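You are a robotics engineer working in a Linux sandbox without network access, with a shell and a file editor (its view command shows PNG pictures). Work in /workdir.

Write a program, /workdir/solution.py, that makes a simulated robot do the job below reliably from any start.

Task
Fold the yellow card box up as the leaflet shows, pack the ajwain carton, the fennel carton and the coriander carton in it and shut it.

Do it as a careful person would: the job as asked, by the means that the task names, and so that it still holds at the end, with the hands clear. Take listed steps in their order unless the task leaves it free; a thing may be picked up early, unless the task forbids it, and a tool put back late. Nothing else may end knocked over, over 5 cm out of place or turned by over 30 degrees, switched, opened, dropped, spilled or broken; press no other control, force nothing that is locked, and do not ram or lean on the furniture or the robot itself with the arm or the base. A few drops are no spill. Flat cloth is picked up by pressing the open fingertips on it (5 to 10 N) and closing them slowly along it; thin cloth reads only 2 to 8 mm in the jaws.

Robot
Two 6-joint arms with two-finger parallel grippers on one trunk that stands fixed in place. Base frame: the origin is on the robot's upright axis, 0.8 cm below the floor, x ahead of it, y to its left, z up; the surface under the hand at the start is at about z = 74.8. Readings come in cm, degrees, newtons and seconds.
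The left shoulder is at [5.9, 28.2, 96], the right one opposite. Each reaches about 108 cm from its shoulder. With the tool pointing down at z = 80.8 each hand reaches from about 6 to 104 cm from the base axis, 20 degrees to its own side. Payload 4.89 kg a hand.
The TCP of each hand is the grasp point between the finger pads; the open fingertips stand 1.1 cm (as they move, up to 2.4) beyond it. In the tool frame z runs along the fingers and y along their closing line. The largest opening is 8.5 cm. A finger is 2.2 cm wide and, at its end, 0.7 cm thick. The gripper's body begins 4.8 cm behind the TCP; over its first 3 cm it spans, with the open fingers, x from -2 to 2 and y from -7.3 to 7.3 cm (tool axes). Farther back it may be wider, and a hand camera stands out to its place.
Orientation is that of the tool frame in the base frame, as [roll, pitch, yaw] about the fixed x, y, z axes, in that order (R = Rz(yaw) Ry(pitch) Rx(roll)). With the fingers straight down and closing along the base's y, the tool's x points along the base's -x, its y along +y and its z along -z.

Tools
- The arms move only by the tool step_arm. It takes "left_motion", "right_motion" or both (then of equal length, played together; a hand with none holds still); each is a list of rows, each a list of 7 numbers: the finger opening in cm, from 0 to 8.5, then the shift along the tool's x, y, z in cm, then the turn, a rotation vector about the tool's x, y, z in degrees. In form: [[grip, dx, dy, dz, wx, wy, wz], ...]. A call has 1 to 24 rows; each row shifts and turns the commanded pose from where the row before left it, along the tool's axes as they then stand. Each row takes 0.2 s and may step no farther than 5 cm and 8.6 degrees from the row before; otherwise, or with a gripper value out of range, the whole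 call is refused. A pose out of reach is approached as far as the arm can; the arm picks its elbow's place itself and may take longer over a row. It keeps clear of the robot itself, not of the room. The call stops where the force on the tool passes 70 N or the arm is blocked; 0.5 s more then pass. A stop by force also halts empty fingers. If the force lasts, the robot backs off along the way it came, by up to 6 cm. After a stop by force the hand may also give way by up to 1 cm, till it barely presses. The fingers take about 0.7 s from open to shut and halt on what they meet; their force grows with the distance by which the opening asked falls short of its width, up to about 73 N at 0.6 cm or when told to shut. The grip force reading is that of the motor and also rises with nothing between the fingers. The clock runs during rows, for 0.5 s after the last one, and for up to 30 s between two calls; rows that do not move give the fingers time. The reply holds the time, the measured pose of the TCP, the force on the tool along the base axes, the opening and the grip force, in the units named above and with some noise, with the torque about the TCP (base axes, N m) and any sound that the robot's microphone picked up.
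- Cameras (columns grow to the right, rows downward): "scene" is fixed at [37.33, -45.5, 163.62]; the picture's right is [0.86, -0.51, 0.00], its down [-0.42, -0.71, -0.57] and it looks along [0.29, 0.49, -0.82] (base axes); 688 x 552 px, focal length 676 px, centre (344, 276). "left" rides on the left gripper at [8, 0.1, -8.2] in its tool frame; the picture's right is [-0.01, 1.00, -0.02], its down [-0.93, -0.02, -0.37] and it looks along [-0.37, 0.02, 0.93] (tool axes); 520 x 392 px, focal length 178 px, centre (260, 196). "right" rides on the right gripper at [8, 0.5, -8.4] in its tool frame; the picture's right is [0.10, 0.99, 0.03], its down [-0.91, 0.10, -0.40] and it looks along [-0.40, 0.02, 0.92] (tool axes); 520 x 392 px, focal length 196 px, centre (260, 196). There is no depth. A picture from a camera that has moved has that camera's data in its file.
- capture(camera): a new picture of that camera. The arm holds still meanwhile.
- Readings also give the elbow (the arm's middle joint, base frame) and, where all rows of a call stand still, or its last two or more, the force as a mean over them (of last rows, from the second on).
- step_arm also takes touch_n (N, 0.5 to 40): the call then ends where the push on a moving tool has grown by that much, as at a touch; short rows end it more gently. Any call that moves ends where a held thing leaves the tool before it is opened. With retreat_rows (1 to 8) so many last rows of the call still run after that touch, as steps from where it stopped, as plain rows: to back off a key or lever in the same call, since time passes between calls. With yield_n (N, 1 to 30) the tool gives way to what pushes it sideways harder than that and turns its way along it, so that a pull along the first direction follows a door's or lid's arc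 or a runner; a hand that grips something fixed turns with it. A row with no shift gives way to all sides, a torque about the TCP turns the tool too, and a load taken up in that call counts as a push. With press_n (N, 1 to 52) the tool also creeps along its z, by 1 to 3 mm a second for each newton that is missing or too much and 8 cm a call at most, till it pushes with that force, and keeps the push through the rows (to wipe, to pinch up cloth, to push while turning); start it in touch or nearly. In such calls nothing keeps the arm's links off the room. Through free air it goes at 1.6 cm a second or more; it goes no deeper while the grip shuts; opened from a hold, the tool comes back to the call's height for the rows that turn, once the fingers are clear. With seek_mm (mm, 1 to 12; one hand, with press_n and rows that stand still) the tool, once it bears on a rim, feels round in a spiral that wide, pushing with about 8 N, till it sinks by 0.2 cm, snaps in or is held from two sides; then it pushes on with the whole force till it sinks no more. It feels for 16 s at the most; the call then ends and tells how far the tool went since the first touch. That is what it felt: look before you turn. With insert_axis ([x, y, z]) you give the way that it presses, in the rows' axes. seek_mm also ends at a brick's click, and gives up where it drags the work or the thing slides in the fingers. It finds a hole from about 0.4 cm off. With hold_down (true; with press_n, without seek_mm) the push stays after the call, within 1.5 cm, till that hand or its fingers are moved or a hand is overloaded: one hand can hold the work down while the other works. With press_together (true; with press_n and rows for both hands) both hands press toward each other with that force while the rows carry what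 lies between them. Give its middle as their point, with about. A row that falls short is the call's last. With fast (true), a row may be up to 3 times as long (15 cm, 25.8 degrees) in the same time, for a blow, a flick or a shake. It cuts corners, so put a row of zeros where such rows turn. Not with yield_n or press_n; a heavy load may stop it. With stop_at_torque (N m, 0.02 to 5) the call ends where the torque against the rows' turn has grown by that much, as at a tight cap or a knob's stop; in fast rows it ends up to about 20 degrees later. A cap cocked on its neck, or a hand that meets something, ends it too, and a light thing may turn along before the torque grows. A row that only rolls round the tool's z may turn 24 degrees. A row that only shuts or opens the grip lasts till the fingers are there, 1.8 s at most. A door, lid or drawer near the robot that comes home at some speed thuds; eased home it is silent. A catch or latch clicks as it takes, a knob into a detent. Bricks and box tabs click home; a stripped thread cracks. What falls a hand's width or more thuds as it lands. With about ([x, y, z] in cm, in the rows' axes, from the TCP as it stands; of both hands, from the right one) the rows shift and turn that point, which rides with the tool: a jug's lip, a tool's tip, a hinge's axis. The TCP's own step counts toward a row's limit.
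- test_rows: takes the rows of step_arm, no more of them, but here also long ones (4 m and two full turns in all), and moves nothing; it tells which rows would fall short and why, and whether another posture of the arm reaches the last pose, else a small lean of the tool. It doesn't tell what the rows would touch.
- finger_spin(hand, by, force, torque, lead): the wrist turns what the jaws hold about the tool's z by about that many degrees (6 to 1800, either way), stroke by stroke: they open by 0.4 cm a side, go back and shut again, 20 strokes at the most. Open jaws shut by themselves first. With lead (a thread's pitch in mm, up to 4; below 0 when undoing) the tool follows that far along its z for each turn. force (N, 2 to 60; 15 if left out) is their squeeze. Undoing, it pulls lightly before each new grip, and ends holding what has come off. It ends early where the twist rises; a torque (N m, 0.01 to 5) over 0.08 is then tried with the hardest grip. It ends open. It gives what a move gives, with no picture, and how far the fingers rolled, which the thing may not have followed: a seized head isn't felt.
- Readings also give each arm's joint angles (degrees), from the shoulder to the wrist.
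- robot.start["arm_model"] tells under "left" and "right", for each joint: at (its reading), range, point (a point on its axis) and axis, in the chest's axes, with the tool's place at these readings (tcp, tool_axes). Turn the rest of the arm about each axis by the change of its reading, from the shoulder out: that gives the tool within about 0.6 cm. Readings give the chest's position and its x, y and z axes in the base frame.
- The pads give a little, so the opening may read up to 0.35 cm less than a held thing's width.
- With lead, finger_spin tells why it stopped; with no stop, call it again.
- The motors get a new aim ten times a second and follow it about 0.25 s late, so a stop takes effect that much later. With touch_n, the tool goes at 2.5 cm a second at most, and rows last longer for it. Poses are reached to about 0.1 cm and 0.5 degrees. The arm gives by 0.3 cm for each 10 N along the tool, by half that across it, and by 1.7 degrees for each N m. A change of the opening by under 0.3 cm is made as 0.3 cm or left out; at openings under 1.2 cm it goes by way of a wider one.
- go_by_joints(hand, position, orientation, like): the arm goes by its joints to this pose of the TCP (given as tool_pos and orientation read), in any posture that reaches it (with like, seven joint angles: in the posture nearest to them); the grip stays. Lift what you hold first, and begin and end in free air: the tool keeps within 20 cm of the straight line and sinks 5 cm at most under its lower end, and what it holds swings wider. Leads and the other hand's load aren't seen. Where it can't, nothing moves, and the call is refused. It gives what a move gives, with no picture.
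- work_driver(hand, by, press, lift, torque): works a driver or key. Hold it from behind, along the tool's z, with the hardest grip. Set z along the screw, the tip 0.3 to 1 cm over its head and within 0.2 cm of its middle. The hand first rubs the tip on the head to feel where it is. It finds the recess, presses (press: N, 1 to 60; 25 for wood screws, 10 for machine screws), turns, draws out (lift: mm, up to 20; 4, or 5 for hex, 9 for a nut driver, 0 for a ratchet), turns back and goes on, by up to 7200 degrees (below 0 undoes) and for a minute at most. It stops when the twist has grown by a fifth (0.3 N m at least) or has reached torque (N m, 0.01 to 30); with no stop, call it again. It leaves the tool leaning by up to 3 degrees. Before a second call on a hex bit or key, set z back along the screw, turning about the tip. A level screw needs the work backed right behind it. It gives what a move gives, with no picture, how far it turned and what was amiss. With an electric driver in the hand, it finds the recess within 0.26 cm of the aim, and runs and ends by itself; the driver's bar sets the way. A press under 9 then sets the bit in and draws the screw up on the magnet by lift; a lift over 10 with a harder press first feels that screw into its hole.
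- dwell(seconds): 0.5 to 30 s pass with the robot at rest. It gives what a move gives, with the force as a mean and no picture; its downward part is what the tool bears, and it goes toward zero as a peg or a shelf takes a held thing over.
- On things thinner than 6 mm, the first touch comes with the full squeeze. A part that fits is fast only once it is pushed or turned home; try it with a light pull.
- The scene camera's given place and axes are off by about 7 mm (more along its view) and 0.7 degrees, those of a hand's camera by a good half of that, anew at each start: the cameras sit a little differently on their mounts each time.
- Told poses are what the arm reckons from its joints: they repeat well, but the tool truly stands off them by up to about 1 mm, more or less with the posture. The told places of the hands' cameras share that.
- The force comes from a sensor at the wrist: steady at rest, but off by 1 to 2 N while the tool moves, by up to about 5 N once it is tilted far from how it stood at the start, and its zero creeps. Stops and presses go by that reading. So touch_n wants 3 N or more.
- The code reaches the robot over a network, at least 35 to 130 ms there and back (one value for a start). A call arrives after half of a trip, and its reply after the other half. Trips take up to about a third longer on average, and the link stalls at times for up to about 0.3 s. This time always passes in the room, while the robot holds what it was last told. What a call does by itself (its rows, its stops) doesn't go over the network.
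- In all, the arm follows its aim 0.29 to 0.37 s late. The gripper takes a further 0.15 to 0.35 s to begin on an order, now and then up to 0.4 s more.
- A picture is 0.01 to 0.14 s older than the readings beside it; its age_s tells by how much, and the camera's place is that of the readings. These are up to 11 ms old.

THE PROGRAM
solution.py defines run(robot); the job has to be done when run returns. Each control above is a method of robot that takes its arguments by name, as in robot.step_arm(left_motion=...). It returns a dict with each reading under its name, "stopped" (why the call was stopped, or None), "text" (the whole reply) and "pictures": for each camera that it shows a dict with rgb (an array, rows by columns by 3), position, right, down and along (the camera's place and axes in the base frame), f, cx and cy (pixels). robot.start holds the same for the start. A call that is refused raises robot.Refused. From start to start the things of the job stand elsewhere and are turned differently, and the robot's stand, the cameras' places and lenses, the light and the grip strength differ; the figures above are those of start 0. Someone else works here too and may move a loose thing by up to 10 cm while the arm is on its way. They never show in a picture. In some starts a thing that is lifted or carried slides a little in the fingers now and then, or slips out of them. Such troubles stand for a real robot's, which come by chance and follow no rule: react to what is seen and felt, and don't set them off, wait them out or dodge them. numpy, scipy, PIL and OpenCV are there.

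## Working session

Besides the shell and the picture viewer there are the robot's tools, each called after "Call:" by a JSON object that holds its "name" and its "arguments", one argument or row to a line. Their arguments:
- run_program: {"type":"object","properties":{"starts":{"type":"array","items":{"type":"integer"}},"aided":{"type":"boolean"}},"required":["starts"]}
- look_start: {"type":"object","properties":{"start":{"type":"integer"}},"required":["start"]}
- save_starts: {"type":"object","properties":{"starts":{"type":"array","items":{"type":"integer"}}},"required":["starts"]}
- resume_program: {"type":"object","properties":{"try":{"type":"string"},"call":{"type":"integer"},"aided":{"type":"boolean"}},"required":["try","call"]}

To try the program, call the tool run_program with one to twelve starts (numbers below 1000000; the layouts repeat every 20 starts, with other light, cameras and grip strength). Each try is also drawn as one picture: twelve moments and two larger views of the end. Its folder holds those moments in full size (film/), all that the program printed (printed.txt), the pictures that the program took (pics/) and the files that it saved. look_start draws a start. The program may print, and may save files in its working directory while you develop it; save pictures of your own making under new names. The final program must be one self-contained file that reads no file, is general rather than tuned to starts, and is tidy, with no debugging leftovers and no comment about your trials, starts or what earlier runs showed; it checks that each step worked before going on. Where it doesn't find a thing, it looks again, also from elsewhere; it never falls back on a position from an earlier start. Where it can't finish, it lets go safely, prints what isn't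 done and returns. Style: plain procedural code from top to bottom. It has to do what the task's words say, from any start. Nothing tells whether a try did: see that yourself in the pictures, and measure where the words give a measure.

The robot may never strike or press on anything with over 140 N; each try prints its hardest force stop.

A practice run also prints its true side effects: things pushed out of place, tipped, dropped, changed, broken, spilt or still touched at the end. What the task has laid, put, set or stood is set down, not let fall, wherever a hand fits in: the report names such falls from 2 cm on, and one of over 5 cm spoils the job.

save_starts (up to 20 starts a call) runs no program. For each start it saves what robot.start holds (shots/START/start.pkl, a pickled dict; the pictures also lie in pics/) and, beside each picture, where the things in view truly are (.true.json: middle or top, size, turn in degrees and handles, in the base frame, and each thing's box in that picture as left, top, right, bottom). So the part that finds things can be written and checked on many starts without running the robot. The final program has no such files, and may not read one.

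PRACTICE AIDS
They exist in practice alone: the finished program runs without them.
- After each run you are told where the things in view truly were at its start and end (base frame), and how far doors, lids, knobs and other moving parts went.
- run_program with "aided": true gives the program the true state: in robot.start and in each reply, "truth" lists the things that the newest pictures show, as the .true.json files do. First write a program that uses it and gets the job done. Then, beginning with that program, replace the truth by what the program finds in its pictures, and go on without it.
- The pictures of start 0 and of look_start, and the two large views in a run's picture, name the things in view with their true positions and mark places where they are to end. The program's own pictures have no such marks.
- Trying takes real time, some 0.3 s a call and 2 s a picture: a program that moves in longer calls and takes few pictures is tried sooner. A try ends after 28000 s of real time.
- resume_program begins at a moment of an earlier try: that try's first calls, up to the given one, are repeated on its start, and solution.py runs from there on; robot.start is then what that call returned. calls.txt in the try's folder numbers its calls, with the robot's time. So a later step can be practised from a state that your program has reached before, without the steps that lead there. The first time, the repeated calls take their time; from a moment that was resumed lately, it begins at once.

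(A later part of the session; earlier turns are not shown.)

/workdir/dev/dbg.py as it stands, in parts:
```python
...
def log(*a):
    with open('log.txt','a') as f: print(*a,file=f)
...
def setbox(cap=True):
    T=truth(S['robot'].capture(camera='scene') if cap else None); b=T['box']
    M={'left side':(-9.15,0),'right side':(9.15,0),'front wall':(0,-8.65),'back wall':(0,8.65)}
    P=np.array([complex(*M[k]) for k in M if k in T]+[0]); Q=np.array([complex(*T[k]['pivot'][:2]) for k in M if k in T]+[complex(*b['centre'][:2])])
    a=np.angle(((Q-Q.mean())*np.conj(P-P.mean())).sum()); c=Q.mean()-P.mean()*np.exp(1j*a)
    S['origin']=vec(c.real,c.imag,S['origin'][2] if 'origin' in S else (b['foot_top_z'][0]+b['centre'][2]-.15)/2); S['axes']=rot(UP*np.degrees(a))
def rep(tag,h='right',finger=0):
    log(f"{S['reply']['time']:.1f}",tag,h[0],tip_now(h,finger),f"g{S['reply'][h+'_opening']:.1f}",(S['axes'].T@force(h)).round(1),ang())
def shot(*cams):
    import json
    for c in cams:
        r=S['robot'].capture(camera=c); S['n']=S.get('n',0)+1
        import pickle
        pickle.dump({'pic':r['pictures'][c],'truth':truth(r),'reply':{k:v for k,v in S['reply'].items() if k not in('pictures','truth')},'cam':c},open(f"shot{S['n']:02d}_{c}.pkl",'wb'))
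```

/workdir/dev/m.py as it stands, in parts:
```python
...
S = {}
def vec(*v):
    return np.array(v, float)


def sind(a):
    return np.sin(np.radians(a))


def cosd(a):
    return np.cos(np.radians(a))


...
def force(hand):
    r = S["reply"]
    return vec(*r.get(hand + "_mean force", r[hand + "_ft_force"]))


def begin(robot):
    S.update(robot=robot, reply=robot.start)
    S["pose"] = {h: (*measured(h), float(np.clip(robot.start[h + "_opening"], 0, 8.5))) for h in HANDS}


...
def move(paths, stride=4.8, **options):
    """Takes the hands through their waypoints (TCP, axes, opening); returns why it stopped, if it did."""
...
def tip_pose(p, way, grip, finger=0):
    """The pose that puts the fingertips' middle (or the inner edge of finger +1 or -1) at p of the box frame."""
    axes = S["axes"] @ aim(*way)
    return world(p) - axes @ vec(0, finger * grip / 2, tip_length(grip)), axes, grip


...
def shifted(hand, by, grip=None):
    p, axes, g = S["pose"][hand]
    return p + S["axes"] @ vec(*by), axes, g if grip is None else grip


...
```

```bash
cd /workdir && cat dev/m.py && cat dev/dbg.py && cat dev/f.py
```

```text
import numpy as np
import cv2
from scipy.spatial.transform import Rotation

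HANDS = ("left", "right")
DOWN = np.diag([-1.0, 1.0, -1.0])
UP = np.array([0.0, 0.0, 1.0])
S = {}


def vec(*v):
    return np.array(v, float)


def sind(a):
    return np.sin(np.radians(a))


def cosd(a):
    return np.cos(np.radians(a))


def rot(degrees):
    return Rotation.from_rotvec(np.radians(degrees)).as_matrix()


def turn_between(a, b):
    return np.degrees(Rotation.from_matrix(a.T @ b).as_rotvec())


def aim(spin, lean_x=0.0, lean_y=0.0):
    """Tool axes: fingers down, spun about the upright, the wrist leaning toward +x and +y."""
    return rot(vec(-lean_y, lean_x, 0)) @ rot(UP * spin) @ DOWN


def aim_of(axes):
    swing = np.cross(UP, -axes[:, 2])
    size = np.linalg.norm(swing)
    swing = swing / max(size, 1e-9) * np.degrees(np.arctan2(size, -axes[2, 2]))
    twist = rot(swing).T @ axes @ DOWN
    return vec(np.degrees(np.arctan2(twist[1, 0], twist[0, 0])), swing[1], -swing[0])


def tip_length(grip):
    return np.interp(grip, [0, 1, 2, 3, 4, 5, 6, 7, 8.5], [2.37, 2.4, 2.38, 2.32, 2.22, 2.06, 1.86, 1.6, 1.07])


def measured(hand):
    r = S["reply"]
    return vec(*r[hand + "_tool_pos"]), Rotation.from_euler("xyz", r[hand + "_orientation"], degrees=True).as_matrix()


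def force(hand):
    r = S["reply"]
    return vec(*r.get(hand + "_mean force", r[hand + "_ft_force"]))


def begin(robot):
    S.update(robot=robot, reply=robot.start)
    S["pose"] = {h: (*measured(h), float(np.clip(robot.start[h + "_opening"], 0, 8.5))) for h in HANDS}


def steps(start, waypoints, stride):
    out = []
    for end in waypoints:
        a, b = aim_of(start[1]), aim_of(end[1])
        n = int(max(1, np.ceil(np.linalg.norm(end[0] - start[0]) / stride), np.ceil(np.linalg.norm(b - a) / 8.4)))
        while True:
            axes = [aim(*(a + (b - a) * k / n)) for k in range(n + 1)]
            if max(np.linalg.norm(turn_between(p, q)) for p, q in zip(axes, axes[1:])) < 8.55:
                break
            n += 1
        out += [(start[0] + (end[0] - start[0]) * k / n, axes[k], end[2]) for k in range(1, n + 1)]
        start = end
    return out


def move(paths, stride=4.8, **options):
    """Takes the hands through their waypoints (TCP, axes, opening); returns why it stopped, if it did."""
    tracks = {h: steps(S["pose"][h], w, stride) for h, w in paths.items()}
    n = max(map(len, tracks.values()))
    for track in tracks.values():
        track += [track[-1]] * (n - len(track))
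    for k in range(0, n, 24):
        rows = {}
        for h, track in tracks.items():
            rows[h + "_motion"] = []
            for pose in track[k:k + 24]:
                p, axes, _ = S["pose"][h]
                rows[h + "_motion"].append([float(v) for v in (pose[2], *(axes.T @ (pose[0] - p)), *turn_between(axes, pose[1]))])
                S["pose"][h] = pose
        S["reply"] = S["robot"].step_arm(**rows, **options)
        if S["reply"]["stopped"]:
            for h in tracks:
                resync(h)
            if "changed by as much" not in S["reply"]["stopped"]:
                log("STOP", S["reply"]["stopped"])  # DEV
            return S["reply"]["stopped"]
    return None


def resync(hand):
    S["pose"][hand] = (*measured(hand), S["pose"][hand][2])


def world(p):
    return S["origin"] + S["axes"] @ vec(*p)


def local(p):
    return S["axes"].T @ (p - S["origin"])


def tip_pose(p, way, grip, finger=0):
    """The pose that puts the fingertips' middle (or the inner edge of finger +1 or -1) at p of the box frame."""
    axes = S["axes"] @ aim(*way)
    return world(p) - axes @ vec(0, finger * grip / 2, tip_length(grip)), axes, grip


def tip_now(hand, finger=0):
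    p, axes = measured(hand)
    grip = max(0.0, S["reply"][hand + "_opening"])
    return local(p + axes @ vec(0, finger * grip / 2, tip_length(grip)))


def shifted(hand, by, grip=None):
    p, axes, g = S["pose"][hand]
    return p + S["axes"] @ vec(*by), axes, g if grip is None else grip


def hold_down(hand, newtons=22):
    p, axes, grip = S["pose"][hand]
    S["reply"] = S["robot"].step_arm(**{hand + "_motion": [[float(grip), 0, 0, 0, 0, 0, 0]] * 2}, press_n=newtons,
                                     hold_down=True, insert_axis=[float(v) for v in axes.T @ -UP])
    resync(hand)


def lift(hand, by=9.0):
    move({hand: [shifted(hand, UP * by)]})
    resync(hand)

np.set_printoptions(suppress=True,linewidth=200,precision=2)
def log(*a):
    with open('log.txt','a') as f: print(*a,file=f)
def truth(r=None):
    r=r or S['reply']; t=r.get('truth',[])
    if isinstance(t,dict): t=t['things']
    return {x['name'].replace('yellow card box','').strip() or 'box':x for x in t}
def ang(r=None):
    T=truth(r); b=T.get('box')
    s=' '.join(f"{''.join(w[0] for w in k.split())}={v['now']:.0f}" for k,v in sorted(T.items()) if 'now' in v and abs(v['now'])>0.9)
    if b and 'origin' in S: s+=f" | {local(vec(*b['centre'])).round(1)} {b['yaw']:.0f}"+(f" TILT{b['tilt']}" if b['tilt'] else '')
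    return s
def setbox(cap=True):
    T=truth(S['robot'].capture(camera='scene') if cap else None); b=T['box']
    M={'left side':(-9.15,0),'right side':(9.15,0),'front wall':(0,-8.65),'back wall':(0,8.65)}
    P=np.array([complex(*M[k]) for k in M if k in T]+[0]); Q=np.array([complex(*T[k]['pivot'][:2]) for k in M if k in T]+[complex(*b['centre'][:2])])
    a=np.angle(((Q-Q.mean())*np.conj(P-P.mean())).sum()); c=Q.mean()-P.mean()*np.exp(1j*a)
    S['origin']=vec(c.real,c.imag,S['origin'][2] if 'origin' in S else (b['foot_top_z'][0]+b['centre'][2]-.15)/2); S['axes']=rot(UP*np.degrees(a))
def rep(tag,h='right',finger=0):
    log(f"{S['reply']['time']:.1f}",tag,h[0],tip_now(h,finger),f"g{S['reply'][h+'_opening']:.1f}",(S['axes'].T@force(h)).round(1),ang())
def shot(*cams):
    import json
    for c in cams:
        r=S['robot'].capture(camera=c); S['n']=S.get('n',0)+1
        import pickle
        pickle.dump({'pic':r['pictures'][c],'truth':truth(r),'reply':{k:v for k,v in S['reply'].items() if k not in('pictures','truth')},'cam':c},open(f"shot{S['n']:02d}_{c}.pkl",'wb'))

def fold_panel(hand, hinge, out, length, spin, top, aside=(0,0)):
    """Lifts a flat panel by its free edge and folds it over to the angle top."""
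    grip, tilt = 7.5, 3.2
    hinge, out = vec(*hinge, 0.15), vec(*out, 0)
    way = (spin, tilt * out[0], tilt * out[1])
    finger = np.sign(aim(*way)[:, 1] @ out)
    pose = lambda r, z: tip_pose(hinge + out * r + UP * z, way, grip, finger)
    move({hand: [pose(length + 0.6, 8), pose(length + 0.6, 2), pose(length + 0.6, 0.5)]})
    move({hand: [pose(length + 0.6, -0.8)]}, 0.2, touch_n=3); rep('table',hand,finger)
    z = tip_now(hand, finger)[2] - 0.15
    move({hand: [pose(length, z-0.05), pose(length - 0.7, z-0.08)]}, 0.3); rep('edge',hand,finger); rep('holder',HANDS[1-HANDS.index(hand)])
    edge = (tip_now(hand, finger) - hinge) @ out
    hinge += out * (edge - length)
    r = length - 0.75
    move({hand: [pose(r * cosd(a), z + r * sind(a)) for a in (0, 4, 10, 18, 27, 36, 45, 54, 62)]}); rep('lift',hand,finger)
    assert np.linalg.norm(force(hand))>5
    way_out = [pose(2.7, 4.6), pose(4.2, 4.6)]
    hinge += vec(*aside, 0) + 0.15 * out
    grip, tilt = 4.0, 12
    way = (spin, tilt * out[0], tilt * out[1])
    way_out += [pose(6, 3.6), pose(6, 2.8), pose(5.7, 1.8), pose(5.5, 0.7), pose(5.0, 0.7)]
    arc = []
    for a in [*np.arange(25, top - 5, 10), top]:
        by_edge = vec(length * cosd(a) - 0.3, length * sind(a) - 1.2)
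        by_face = (length - 1.1) * vec(cosd(a), sind(a)) + 0.15 * vec(sind(a), -cosd(a))
        arc.append(pose(*(by_edge if a < 85 else by_face)))
    move({hand: way_out + arc[:3]}); rep('45',hand,finger)
    move({hand: arc[3:]}); rep('top',hand,finger)
    back = [pose((length - 0.9) * cosd(a), (length - 0.9) * sind(a) + 0.15) for a in (top - 20, top - 40, top - 60)]
    move({hand: back + [pose(1.8, length), pose(1.8, 8)]}); rep('free',hand,finger)

def fold_ear(hand, sx, sy, spin, top, lean=8):
    hinge = vec(sx*9.15, sy*8.32, 0.15)
    def pose(a, h, grip):
        way = (spin + sx*sy*a, sx*lean, 0)
        p = hinge + rot(vec(0, sx*lean, 0)) @ vec(-sx*4.0*sind(a), sy*4.0*cosd(a), h)
        return tip_pose(p, way, grip)
    move({hand:[pose(0,8,4.5),pose(0,5,4.5),pose(0,2.2,4.5),pose(0,2.2,0.6)]}); rep('grip',hand)
    for a0,a1 in ((8,48),(56,96),(104,top)):
        move({hand:[pose(a,2.2,0.6) for a in np.linspace(a0,a1,6)]}); rep(a1,hand)
    move({hand:[pose(a,2.2,0.6) for a in np.linspace(top-8,80,8)]+[pose(80,2.2,3),pose(80,8,3)]}); rep('free',hand)

def take_hold(hand,p,way,grip=5,n=22):
    move({hand:[tip_pose((*p,9),way,grip),tip_pose((*p,2.5),way,grip),tip_pose((*p,1.2),way,grip)]})
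    hold_down(hand,n); rep('hold',hand)
```

```bash
cd /workdir && ls . dev runs 2>/dev/null; for f in dev/e5.py dev/e6.py dev/e7.py dev/e8.py; do echo "#### $f"; cat $f; done; cat lg sh.py
```

```text
.:
dev
lg
pics
rect.py
runs
sh.py
shots
solution.py
start0
t.py
top.py
v

dev:
base0.py
dbg.py
e1.py
e2.py
e3.py
e4.py
e5.py
e6.py
e7.py
e8.py
f.py
kin.py
m.py

runs:
002_start0
003_start0
004_start0
005_start0
006_start0
007_start0
008_start0
009_start0
010_start0
011_start0
012_start0
013_start0
#### dev/e5.py
def run(robot):
    begin(robot); setbox()
    move({'left':[tip_pose((-8,16,14),(-90,0,0),4)],'right':[tip_pose((0,-5,12),(90,0,-32),5)]})
    take_hold('right',(0,-1.5),(90,0,-32),5,42)
    shot('right')
    setbox(False)
    fold_panel('left',(-9.15,0),(-1,0),4.8,-90,150,(0,5.5))
    setbox(False)
    move({'left':[tip_pose((0,9,9),(-90,0,0),4)]})
    shot('right')
    fold_panel('left',(9.15,0),(1,0),4.8,-90,150,(0,5.5))
    setbox(False)
    move({'left':[tip_pose((0,12,8),(-90,0,0),0)]})
    shot('right','left','scene')
    fold_ear('left',1,1,(-90,0,10),150)
    fold_ear('left',-1,1,(-90,0,10),150,1.2)
    shot('right','left','scene')
#### dev/e6.py
def run(robot):
    begin(robot); setbox(); S['pose']['left']=(*S['pose']['left'][:2],4.0)
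    hand='left'
    for sx,holds in ((1,(3,6,12)),(-1,(0,0,10))):
        hinge=vec(sx*9.15,5.5,.15); out=vec(sx,0,0); way=(-90,12*sx,0); finger = np.sign(aim(*way)[:, 1] @ out)
        pose = lambda a,r=3.7: tip_pose(hinge + out * (r*cosd(a)+.15*sind(a)) + UP * (r*sind(a)-.15*cosd(a)), way, 4, finger)
        move({hand:[pose(70,9),pose(55,5),pose(55)]})
        for t in holds:
            move({hand:[pose(a) for a in (75,95,115,130,141)]})
            if t: S['reply']=robot.dwell(seconds=t)
            rep(f'top{t}',hand,finger)
            move({hand:[pose(a) for a in (120,100,80,60)]}); rep('free',hand,finger)
        move({hand:[pose(70,9)]})
    setbox(False)
    fold_ear('left',-1,1,-90+180,140)
    fold_ear('left',1,1,-90,140)
    shot('right','left','scene')
#### dev/e7.py
def run(robot):
    begin(robot); setbox()
    lift('right'); resync('left')
    move({'right':[tip_pose((6,-12,10),(90,0,0),4.5)],'left':[tip_pose((0,4,10),(-90,0,32),5)]})
    take_hold('left',(0,2),(-90,0,32),5,30)
    setbox(False)
    fold_ear('right',1,-1,90,142)
    fold_ear('right',-1,-1,-90,142)
    move({'right':[tip_pose((0,-15,9),(0,0,0),7.5)]})
    shot('right','left','scene'); setbox(False)
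    hand='right'; grip=7.5; tilt=3.2; length=10.1
    hinge, out = vec(0,-8.65, 0.15), vec(0,-1, 0)
    way = (0, tilt * out[0], tilt * out[1])
    finger = np.sign(aim(*way)[:, 1] @ out)
    pose = lambda r, z: tip_pose(hinge + out * r + UP * z, way, grip, finger)
    move({hand: [pose(length + 0.6, 8), pose(length + 0.6, 2), pose(length + 0.6, 0.5)]})
    move({hand: [pose(length + 0.6, -0.8)]}, 0.2, touch_n=3); rep('table',hand,finger)
    z = tip_now(hand, finger)[2] - 0.15
    move({hand: [pose(length, z-0.05), pose(length - 0.35, z-0.08)]}, 0.3); rep('edge',hand,finger)
    length = (tip_now(hand, finger) - hinge) @ out
    for a in (2,5,9,13,17,21,25,30,35,40,46,52):
        r=length-np.interp(a,[0,10,25,50],[.35,.4,.55,.6])
        move({hand: [pose(r * cosd(a), z + r * sind(a))]}); rep(a,hand,finger)
    shot('right','left','scene')
    move({hand: [pose(8,9),pose(11,7)]}); rep('off',hand,finger)
#### dev/e8.py
def sounds():
    s=[l for l in S['reply']['text'].split('\n') if not l.startswith(('left','right','chest','time'))]
    if s: log(s)
def run(robot):
    begin(robot); setbox()
    hand='right'
    po=lambda y,z,t=-12: tip_pose((0,y,z),(0,0,t),5.5,-1)
    up=[po(-8.65-10.1*cosd(a)+.3,10.1*sind(a)-1.05) for a in range(15,95,8)]
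    move({hand:[po(-20,7),po(-20,3),po(-19.6,0.95),po(-19,0.95)]+up}); rep('up',hand,-1)
    for c in (20,40,60,75,90,100):
        move({hand:[po(-8.4+4.1*sind(c)-.15*cosd(c),4.95+4.1*cosd(c)+.15*sind(c),-12-c/5)]}); rep(c,hand,-1)
    shot('right')
    move({hand:[po(-6,8,-35),po(-10,9,-40),po(-15,7,-45),po(-17,3.5,-55)]}); rep('free',hand,-1)
    def two(L,U):
        L,U=vec(*L),vec(*U); d=U-L
        return tip_pose((0,*(L+U)/2),(0,0,-np.degrees(np.arctan2(d[1],d[0]))),float(np.linalg.norm(d)))
    def upper(fw,phi,d):
        wt=min(phi-fw,92); dr=lambda a:vec(-cosd(a),sind(a))
        return vec(-8.65,.15)+4.8*dr(fw)+.7*dr(fw+wt)+d*dr(phi)+.15*dr(phi-90)
    L=vec(-8.9,2.0); D=upper(88,150,2.7)-L
    for fw,phi,d in((40,85,3.4),(50,95,3.3),(62,112,3.1),(75,130,2.9),(88,150,2.7)):
        U=upper(fw,phi,d); move({hand:[two(U-D,U)]}); rep(phi,hand,1)
    for phi in (165,180,190,200,212,225,238,250,260,270):
        move({hand:[two(L+[.1*(phi>240),0],upper(88+2*(phi>240),phi,np.interp(phi,[150,270],[2.7,3])))]}); rep(f"{phi} {S['reply']['right_finger_force']}",hand,1); sounds()
        if phi in(190,225): shot('right')
    for g in(.7,.3):
        move({hand:[shifted(hand,(0,0,0),g)]}); rep(f"{S['reply']['right_finger_force']}",hand,1); sounds()
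    shot('right')
    move({hand:[shifted(hand,(0,0,0),4),shifted(hand,(0,0,7),4)]}); rep('off')
    shot('left','right','scene')
#!/bin/bash
date; d=$(ls -d /workdir/runs/* | tail -1); echo $d; grep -v "STOP.*changed by as much" $d/log.txt | cut -c1-220
import sys,glob,pickle,cv2,numpy as np
d=glob.glob(f'runs/{int(sys.argv[1]):03d}*')[0]
ims=[]
for n in sys.argv[2:]:
    f=glob.glob(f'{d}/shot{int(n):02d}_*.pkl')[0]
    im=pickle.load(open(f,'rb'))['pic']['rgb'][:,:,::-1]
    im=cv2.resize(im,(650,490),interpolation=cv2.INTER_CUBIC); cv2.putText(im,n,(5,20),0,.7,(0,0,255),2); ims.append(im)
k=min(3,len(ims)) if len(ims)!=4 else 2
while len(ims)%k: ims.append(ims[0]*0)
cv2.imwrite('v/a.png',np.vstack([np.hstack(ims[i:i+k]) for i in range(0,len(ims),k)]))
```

```bash
cd /workdir && cat runs/013*/log.txt | cut -c1-220; echo; cat runs/012*/log.txt | cut -c1-220; ls runs/013*; python3 sh.py 13 1 2 3 4 5 7
```

```text
184.8 up r [ 0.02 -9.03  9.04] g5.6 [ 1.2 -0.7  1.4] fw=82 iw=7 lbe=69 lfe=87 ls=72 rbe=70 rfe=87 rs=72 wt=8 | [0.  0.  0.1] -12
185.7 20 r [ 0.04 -7.36  8.85] g5.6 [ 1.8 -1.2  1. ] fw=92 iw=7 lbe=69 lfe=96 ls=72 rbe=70 rfe=96 rs=72 wt=8 | [0.  0.  0.1] -12
186.5 40 r [ 0.05 -6.03  8.41] g5.6 [ 1.  -0.2  5.3] fw=96 iw=12 lbe=69 lfe=110 ls=72 rbe=70 rfe=110 rs=72 wt=15 | [0.  0.  0.1] -12
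187.4 60 r [ 0.06 -5.1   7.26] g5.6 [0.5 0.8 5.1] fw=96 iw=14 lbe=69 lfe=111 ls=72 rbe=70 rfe=111 rs=72 wt=36 | [0.  0.  0.1] -12
188.3 75 r [ 0.06 -4.78  6.45] g5.6 [ 2.1 -2.2  8.1] fw=98 iw=14 lbe=69 lfe=120 ls=73 rbe=70 rfe=120 rs=73 wt=45 | [0.  0.  0.1] -12
189.2 90 r [ 0.12 -4.65  5.41] g5.6 [ 1.8 -0.7  5.9] fw=99 iw=13 lbe=69 lfe=128 ls=72 rbe=70 rfe=130 rs=73 wt=51 | [0.  0.  0.1] -12
190.3 100 r [ 0.1  -4.68  4.52] g5.7 [ 3.3 -0.   5.1] fw=99 iw=13 lbe=69 lfe=131 ls=72 rbe=70 rfe=131 rs=72 wt=52 | [0.  0.  0.1] -12
192.3 free r [  0.06 -17.08   3.48] g5.6 [1.7 6.  1.8] fw=54 iw=1 lbe=69 lfe=74 ls=71 rbe=70 rfe=75 rs=72 wt=24 | [0.  0.  0.1] -12
193.2 85 r [ -0.04 -12.92   7.2 ] g5.5 [3.1 5.7 1.5] fw=54 iw=1 lbe=69 lfe=74 ls=71 rbe=70 rfe=75 rs=72 wt=24 | [0.  0.  0.1] -12
194.1 95 r [  0.05 -11.62   7.73] g5.5 [2.9 4.5 0.9] fw=61 iw=1 lbe=69 lfe=78 ls=71 rbe=70 rfe=78 rs=72 wt=24 | [0.  0.  0.1] -12
195.0 112 r [ 0.03 -9.74  7.93] g5.6 [2.5 4.4 1.2] fw=74 iw=1 lbe=69 lfe=83 ls=71 rbe=70 rfe=84 rs=72 wt=26 | [0.  0.  0.1] -12
195.9 130 r [ 0.01 -7.84  7.6 ] g5.6 [3.8 4.1 2.3] fw=86 iw=3 lbe=69 lfe=90 ls=71 rbe=70 rfe=90 rs=72 wt=30 | [0.  0.  0.1] -12
196.8 150 r [-0.   -6.1   6.85] g5.6 [3.  3.  4.1] fw=95 iw=6 lbe=69 lfe=108 ls=73 rbe=70 rfe=108 rs=74 wt=40 | [0.  0.  0.1] -12
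197.9 165 3.0 r [ 0.   -5.7   6.35] g5.3 [1.8 2.4 8. ] fw=96 iw=10 lbe=69 lfe=114 ls=75 rbe=70 rfe=114 rs=75 wt=49 | [0.  0.  0.1] -12
199.0 180 6.4 r [-0.01 -5.54  5.91] g4.8 [-0.9 -1.4 16.6] fw=95 iw=13 lbe=69 lfe=118 ls=78 rbe=70 rfe=118 rs=78 wt=55 | [0.  0.  0.1] -12
200.6 190 7.2 r [ 0.   -5.49  5.73] g4.6 [-2.4 -1.9 21.7] fw=95 iw=14 lbe=69 lfe=120 ls=79 rbe=70 rfe=120 rs=79 wt=59 | [0.  0.  0.1] -12
202.2 200 8.7 r [ 0.01 -5.51  5.61] g4.2 [-3.2 -0.7 27.4] fw=95 iw=14 lbe=69 lfe=121 ls=80 rbe=70 rfe=122 rs=80 wt=61 | [0.  0.  0.1] -12
203.7 212 10.0 r [ 0.02 -5.52  5.54] g3.8 [-4.2 -0.1 34.9] fw=94 iw=14 lbe=69 lfe=122 ls=81 rbe=70 rfe=122 rs=81 wt=63 | [0.  0.  0.1] -12
205.2 225 12.3 r [-0.01 -5.56  5.42] g3.3 [-7.6  2.7 43.6] fw=94 iw=15 lbe=69 lfe=123 ls=82 rbe=70 rfe=123 rs=82 wt=65 | [0.  0.  0.1] -12
206.8 238 38.0 r [ 0.01 -5.66  5.33] g2.8 [-10.9   8.2  51. ] fw=93 iw=34 lbe=69 lfe=122 ls=83 rbe=70 rfe=123 rs=83 wt=54 | [0.  0.  0.1] -12
208.4 250 56.7 r [ 0.01 -5.82  5.24] g2.6 [-10.9   3.2  54.6] fw=93 iw=55 lbe=69 lfe=120 ls=83 rbe=70 rfe=121 rs=83 wt=38 | [0.  0.  0.1] -12
209.3 260 41.5 r [ 0.06 -6.02  5.26] g2.2 [-10.9  10.1  58.9] fw=93 iw=57 lbe=69 lfe=120 ls=84 rbe=70 rfe=121 rs=84 wt=38 | [0.  0.  0.1] -12
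210.8 270 3.9 r [ 0.11 -7.18  4.93] g0.9 [-7.3  7.1 56.5] fw=86 lbe=69 lfe=115 ls=92 rbe=70 rfe=118 rs=92 wt=96 | [0.  0.  0.1] -12
STOP stopped in row 1 (right hand): the held thing left the tool; the commanded pose is now the measured one
212.5 0.1 r [ 0.16 -7.04  5.11] g1.2 [-6.8  5.3 56.5] fw=84 iw=18 lbe=69 lfe=101 ls=89 rbe=70 rfe=107 rs=90 wt=84 | [0.  0.  0.1] -12
['stopped in row 1 (right hand): the held thing left the tool; the commanded pose is now the measured one']
214.4 62.8 r [ 0.17 -7.62  5.21] g0.0 [-2.2 -2.   6.2] fw=89 iw=20 lbe=69 lfe=96 ls=88 rbe=70 rfe=100 rs=88 wt=78 | [0.  0.  0.1] -12
217.0 off r [ 0.22 -7.71 11.99] g4.0 [-0.5 -0.2 -1.3] fw=54 iw=21 lbe=69 lfe=80 ls=80 rbe=70 rfe=80 rs=80 wt=51 | [0.  0.  0.1] -12

185.0 up r [-0.01 -8.1   9.02] g4.5 [ 0.7 -0.5  1.4] fw=88 iw=7 lbe=69 lfe=89 ls=72 rbe=70 rfe=89 rs=72 wt=8 | [0.  0.  0.1] -12
187.7 re r [ -0.01 -17.53   5.56] g4.5 [-0.2  0.7 -0.6] fw=41 iw=1 lbe=69 lfe=70 ls=72 rbe=70 rfe=70 rs=72 wt=1 | [0.  0.  0.1] -12
189.8 up r [ 0.06 -9.35  9.15] g4.5 [ 1.  -1.5 -0.7] fw=89 iw=5 lbe=69 lfe=90 ls=72 rbe=70 rfe=90 rs=72 wt=5 | [0.  0.  0.1] -12
190.7 15 r [-0.   -8.47  8.98] g4.5 [ 1.3 -1.2  0.8] fw=92 iw=7 lbe=69 lfe=94 ls=72 rbe=70 rfe=94 rs=72 wt=8 | [0.  0.  0.1] -12
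191.6 30 r [-0.01 -7.47  8.6 ] g4.5 [-0.6 -2.   1.4] fw=95 iw=10 lbe=69 lfe=106 ls=72 rbe=70 rfe=106 rs=72 wt=12 | [0.  0.  0.1] -12
192.5 45 r [-0.   -6.57  8.11] g4.5 [-0.8 -1.6  4.1] fw=96 iw=13 lbe=69 lfe=110 ls=71 rbe=70 rfe=110 rs=72 wt=18 | [0.  0.  0.1] -12
193.4 60 r [ 0.05 -5.78  7.35] g4.5 [-0.9 -0.8  4.6] fw=96 iw=14 lbe=69 lfe=110 ls=71 rbe=70 rfe=110 rs=71 wt=32 | [0.  0.  0.1] -12
194.3 75 r [ 0.09 -5.23  6.47] g4.5 [0.7 0.1 5.9] fw=96 iw=13 lbe=69 lfe=114 ls=72 rbe=70 rfe=114 rs=72 wt=41 | [0.  0.  0.1] -12
195.2 90 r [ 0.07 -4.88  5.57] g4.6 [-0.1  1.2  7.5] fw=96 iw=13 lbe=69 lfe=117 ls=74 rbe=70 rfe=116 rs=75 wt=49 | [0.  0.  0.1] -12
196.9 3.0 0.7 r [ 0.08 -4.85  4.72] g4.2 [0.4 1.3 5.7] fw=95 iw=11 lbe=69 lfe=114 ls=75 rbe=70 rfe=114 rs=75 wt=49 | [0.  0.  0.1] -12
[]
197.8 3 1.0 r [ 0.05 -4.83  4.03] g4.3 [0.8 0.7 5.1] fw=95 iw=10 lbe=69 lfe=112 ls=76 rbe=70 rfe=112 rs=76 wt=49 | [0.  0.  0.1] -12
[]
199.5 2.7 50.2 r [ 0.04 -5.23  3.82] g4.3 [-3.7 -7.4 17.3] fw=92 iw=14 lbe=69 lfe=105 ls=76 rbe=70 rfe=105 rs=76 wt=46 | [0.  0.  0.1] -12
[]
200.4 2.3 49.9 r [ 0.04 -5.33  3.82] g4.2 [-4.2 -6.7 25. ] fw=90 iw=15 lbe=69 lfe=104 ls=76 rbe=70 rfe=104 rs=76 wt=46 | [0.  0.  0.1] -12
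[]
201.3 1.9 48.9 r [ 0.06 -5.39  3.82] g4.2 [-4.7 -5.3 32.9] fw=90 iw=16 lbe=69 lfe=102 ls=76 rbe=70 rfe=102 rs=76 wt=46 | [0.  0.  0.1] -12
[]
202.2 1.4 47.4 r [ 0.06 -5.54  3.82] g4.2 [-7.1 -3.4 38.9] fw=88 iw=18 lbe=69 lfe=100 ls=76 rbe=70 rfe=100 rs=76 wt=46 | [0.  0.  0.1] -12
[]
203.1 1 46.6 r [ 0.06 -5.75  3.8 ] g4.2 [-6.4 -2.9 39. ] fw=85 iw=21 lbe=69 lfe=96 ls=76 rbe=70 rfe=96 rs=76 wt=46 | [0.  0.  0.1] -12
[]
204.0 0.6 40.1 r [ 0.05 -6.11  3.75] g4.1 [-7.3 -6.3 38.6] fw=82 iw=39 lbe=69 lfe=89 ls=76 rbe=70 rfe=89 rs=76 wt=32 | [0.  0.  0.1] -12
[]
204.9 0.25 37.2 r [ 0.07 -6.39  3.73] g4.1 [-6.9 -8.4 39.3] fw=80 iw=45 lbe=69 lfe=86 ls=76 rbe=70 rfe=86 rs=76 wt=30 | [0.  0.  0.1] -12
[]
209.8 0.0 42.8 r [ 0.09 -6.52  3.7 ] g4.0 [ -8.5 -10.3  37.7] fw=79 iw=60 lbe=69 lfe=86 ls=76 rbe=70 rfe=86 rs=76 wt=16 | [0.  0.  0.1] -12
[]
213.1 off r [ 0.01 -8.35  8.82] g4.0 [-0.1  0.3 -0.8] fw=53 iw=32 lbe=69 lfe=77 ls=76 rbe=70 rfe=77 rs=76 wt=25 | [0.  0.  0.1] -12
calls.txt
film
film.png
log.txt
pics
printed.txt
shot01_right.pkl
shot02_right.pkl
shot03_right.pkl
shot04_right.pkl
shot05_left.pkl
shot06_right.pkl
shot07_scene.pkl
solution.py
```

View /workdir/v/a.png

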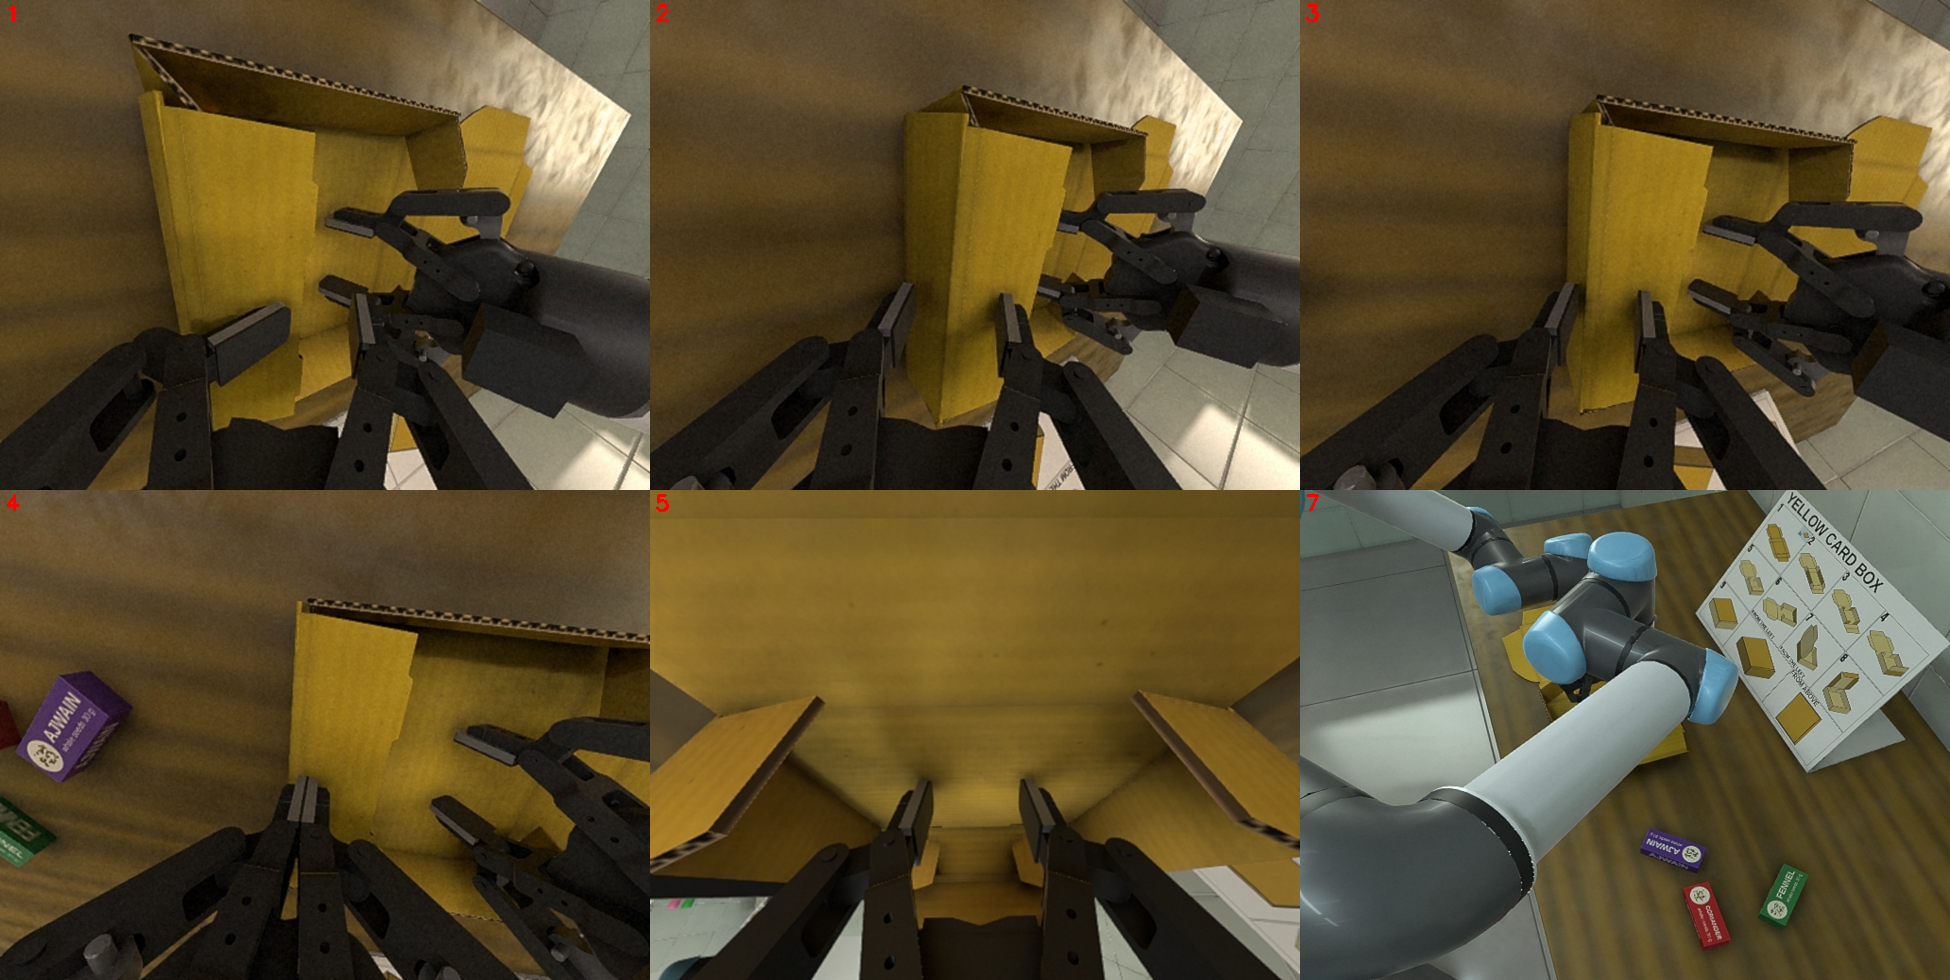

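View /workdir/start0/pics/000_scene.png

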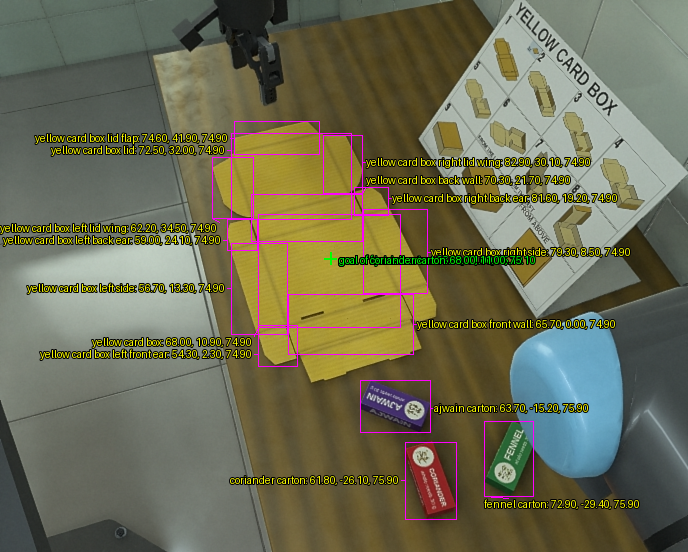

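```bash
cd /workdir && cat > dev/e9.py <<'EOF'
def sounds():
    s=[l for l in S['reply']['text'].split('\n') if not l.startswith(('left','right','chest','time'))]
    if s: log(s)
def run(robot):
    begin(robot); setbox()
    hand='right'
    dr=lambda a:vec(-cosd(a),sind(a))
    def chain(fw,wt,iw,d): return vec(-8.65,.15)+4.8*dr(fw)+.7*dr(fw+wt)+d*dr(fw+wt+iw)
    po=lambda y,z,t=-12,g=5.5: tip_pose((0,y,z),(0,0,t),g,-1)
    up=[po(-8.65-10.1*cosd(a)+.3,10.1*sind(a)-1.05) for a in range(15,80,8)]
    gr=lambda fw,wt,iw,g: tip_pose((0,*chain(fw,wt,iw,2.3)),(0,0,fw+wt+iw-90),g)
    move({hand:[po(-20,7),po(-20,3),po(-19.6,0.95),po(-19,0.95)]+up}); rep('up',hand,-1)
    move({hand:[gr(87,0,0,3.5),gr(87,0,0,0.1)]}); rep(f"grip {S['reply']['right_finger_force']}",hand)
    for k in np.linspace(0,1,7)[1:]:
        move({hand:[gr(87-77*q,62*q,48*q,.1) for q in (k-1/12,k)]}); rep(f'{k:.2f}',hand)
    S['reply']=robot.dwell(seconds=2); rep('held',hand)
    shot('right')
    move({hand:[gr(10+40*q,62-32*q,48-26*q,.1) for q in (.25,.5,.75,1)]}); rep('back',hand)
    move({hand:[gr(50,30,22,4),shifted(hand,(0,0,4),4)]}); rep('free',hand)
    def two(L,U):
        L,U=vec(*L),vec(*U); d=U-L
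        return tip_pose((0,*(L+U)/2),(0,0,-np.degrees(np.arctan2(d[1],d[0]))),float(np.linalg.norm(d)))
    def upper(fw,th,d):
        wt=min(th*.6,92)
        return chain(fw,wt,th-wt,d)+.15*dr(fw+th-90)
    lower=lambda fw: vec(-8.65,.15)+1.9*dr(fw)+.15*dr(fw-90)
    D=upper(80,80,3.2)-lower(80)
    U=upper(45,45,3.3)
    move({hand:[two(U-D+[-2,5],U+[-2,5]),two(U-D+[-1,0],U+[-1,0])]})
    for fw,th in((50,50),(60,58),(70,68),(80,80)):
        U=upper(fw,th,3.2); move({hand:[two(U-D,U)]}); rep(f'{fw} {th}',hand,1)
    for th in (90,100,110,120,130,140,150,160,170,180):
        move({hand:[two(lower(np.interp(th,[80,140,170],[80,85,90])),upper(np.interp(th,[80,140,170],[80,85,90]),th,np.interp(th,[80,180],[3.2,2.9])))]}); rep(f"{th} {S['reply']['right_finger_force']}",hand,1); sounds()
        if th in(110,150): shot('right')
        if np.linalg.norm(force(hand))>45: break
    else:
      for g in(.6,):
        move({hand:[shifted(hand,(0,0,0),g)]}); rep(f"{S['reply']['right_finger_force']}",hand,1); sounds()
    shot('right')
    move({hand:[shifted(hand,(0,0,0),4),shifted(hand,(0,0,7),4)]}); rep('off')
    shot('left','right','scene')
EOF
cat > mk <<'EOF'
#!/bin/bash
cd /workdir; cat dev/m.py dev/dbg.py dev/f.py dev/$1.py > solution.py; python3 -m py_compile solution.py
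EOF
chmod +x mk; ./mk e9
```

```text
(no output)
```

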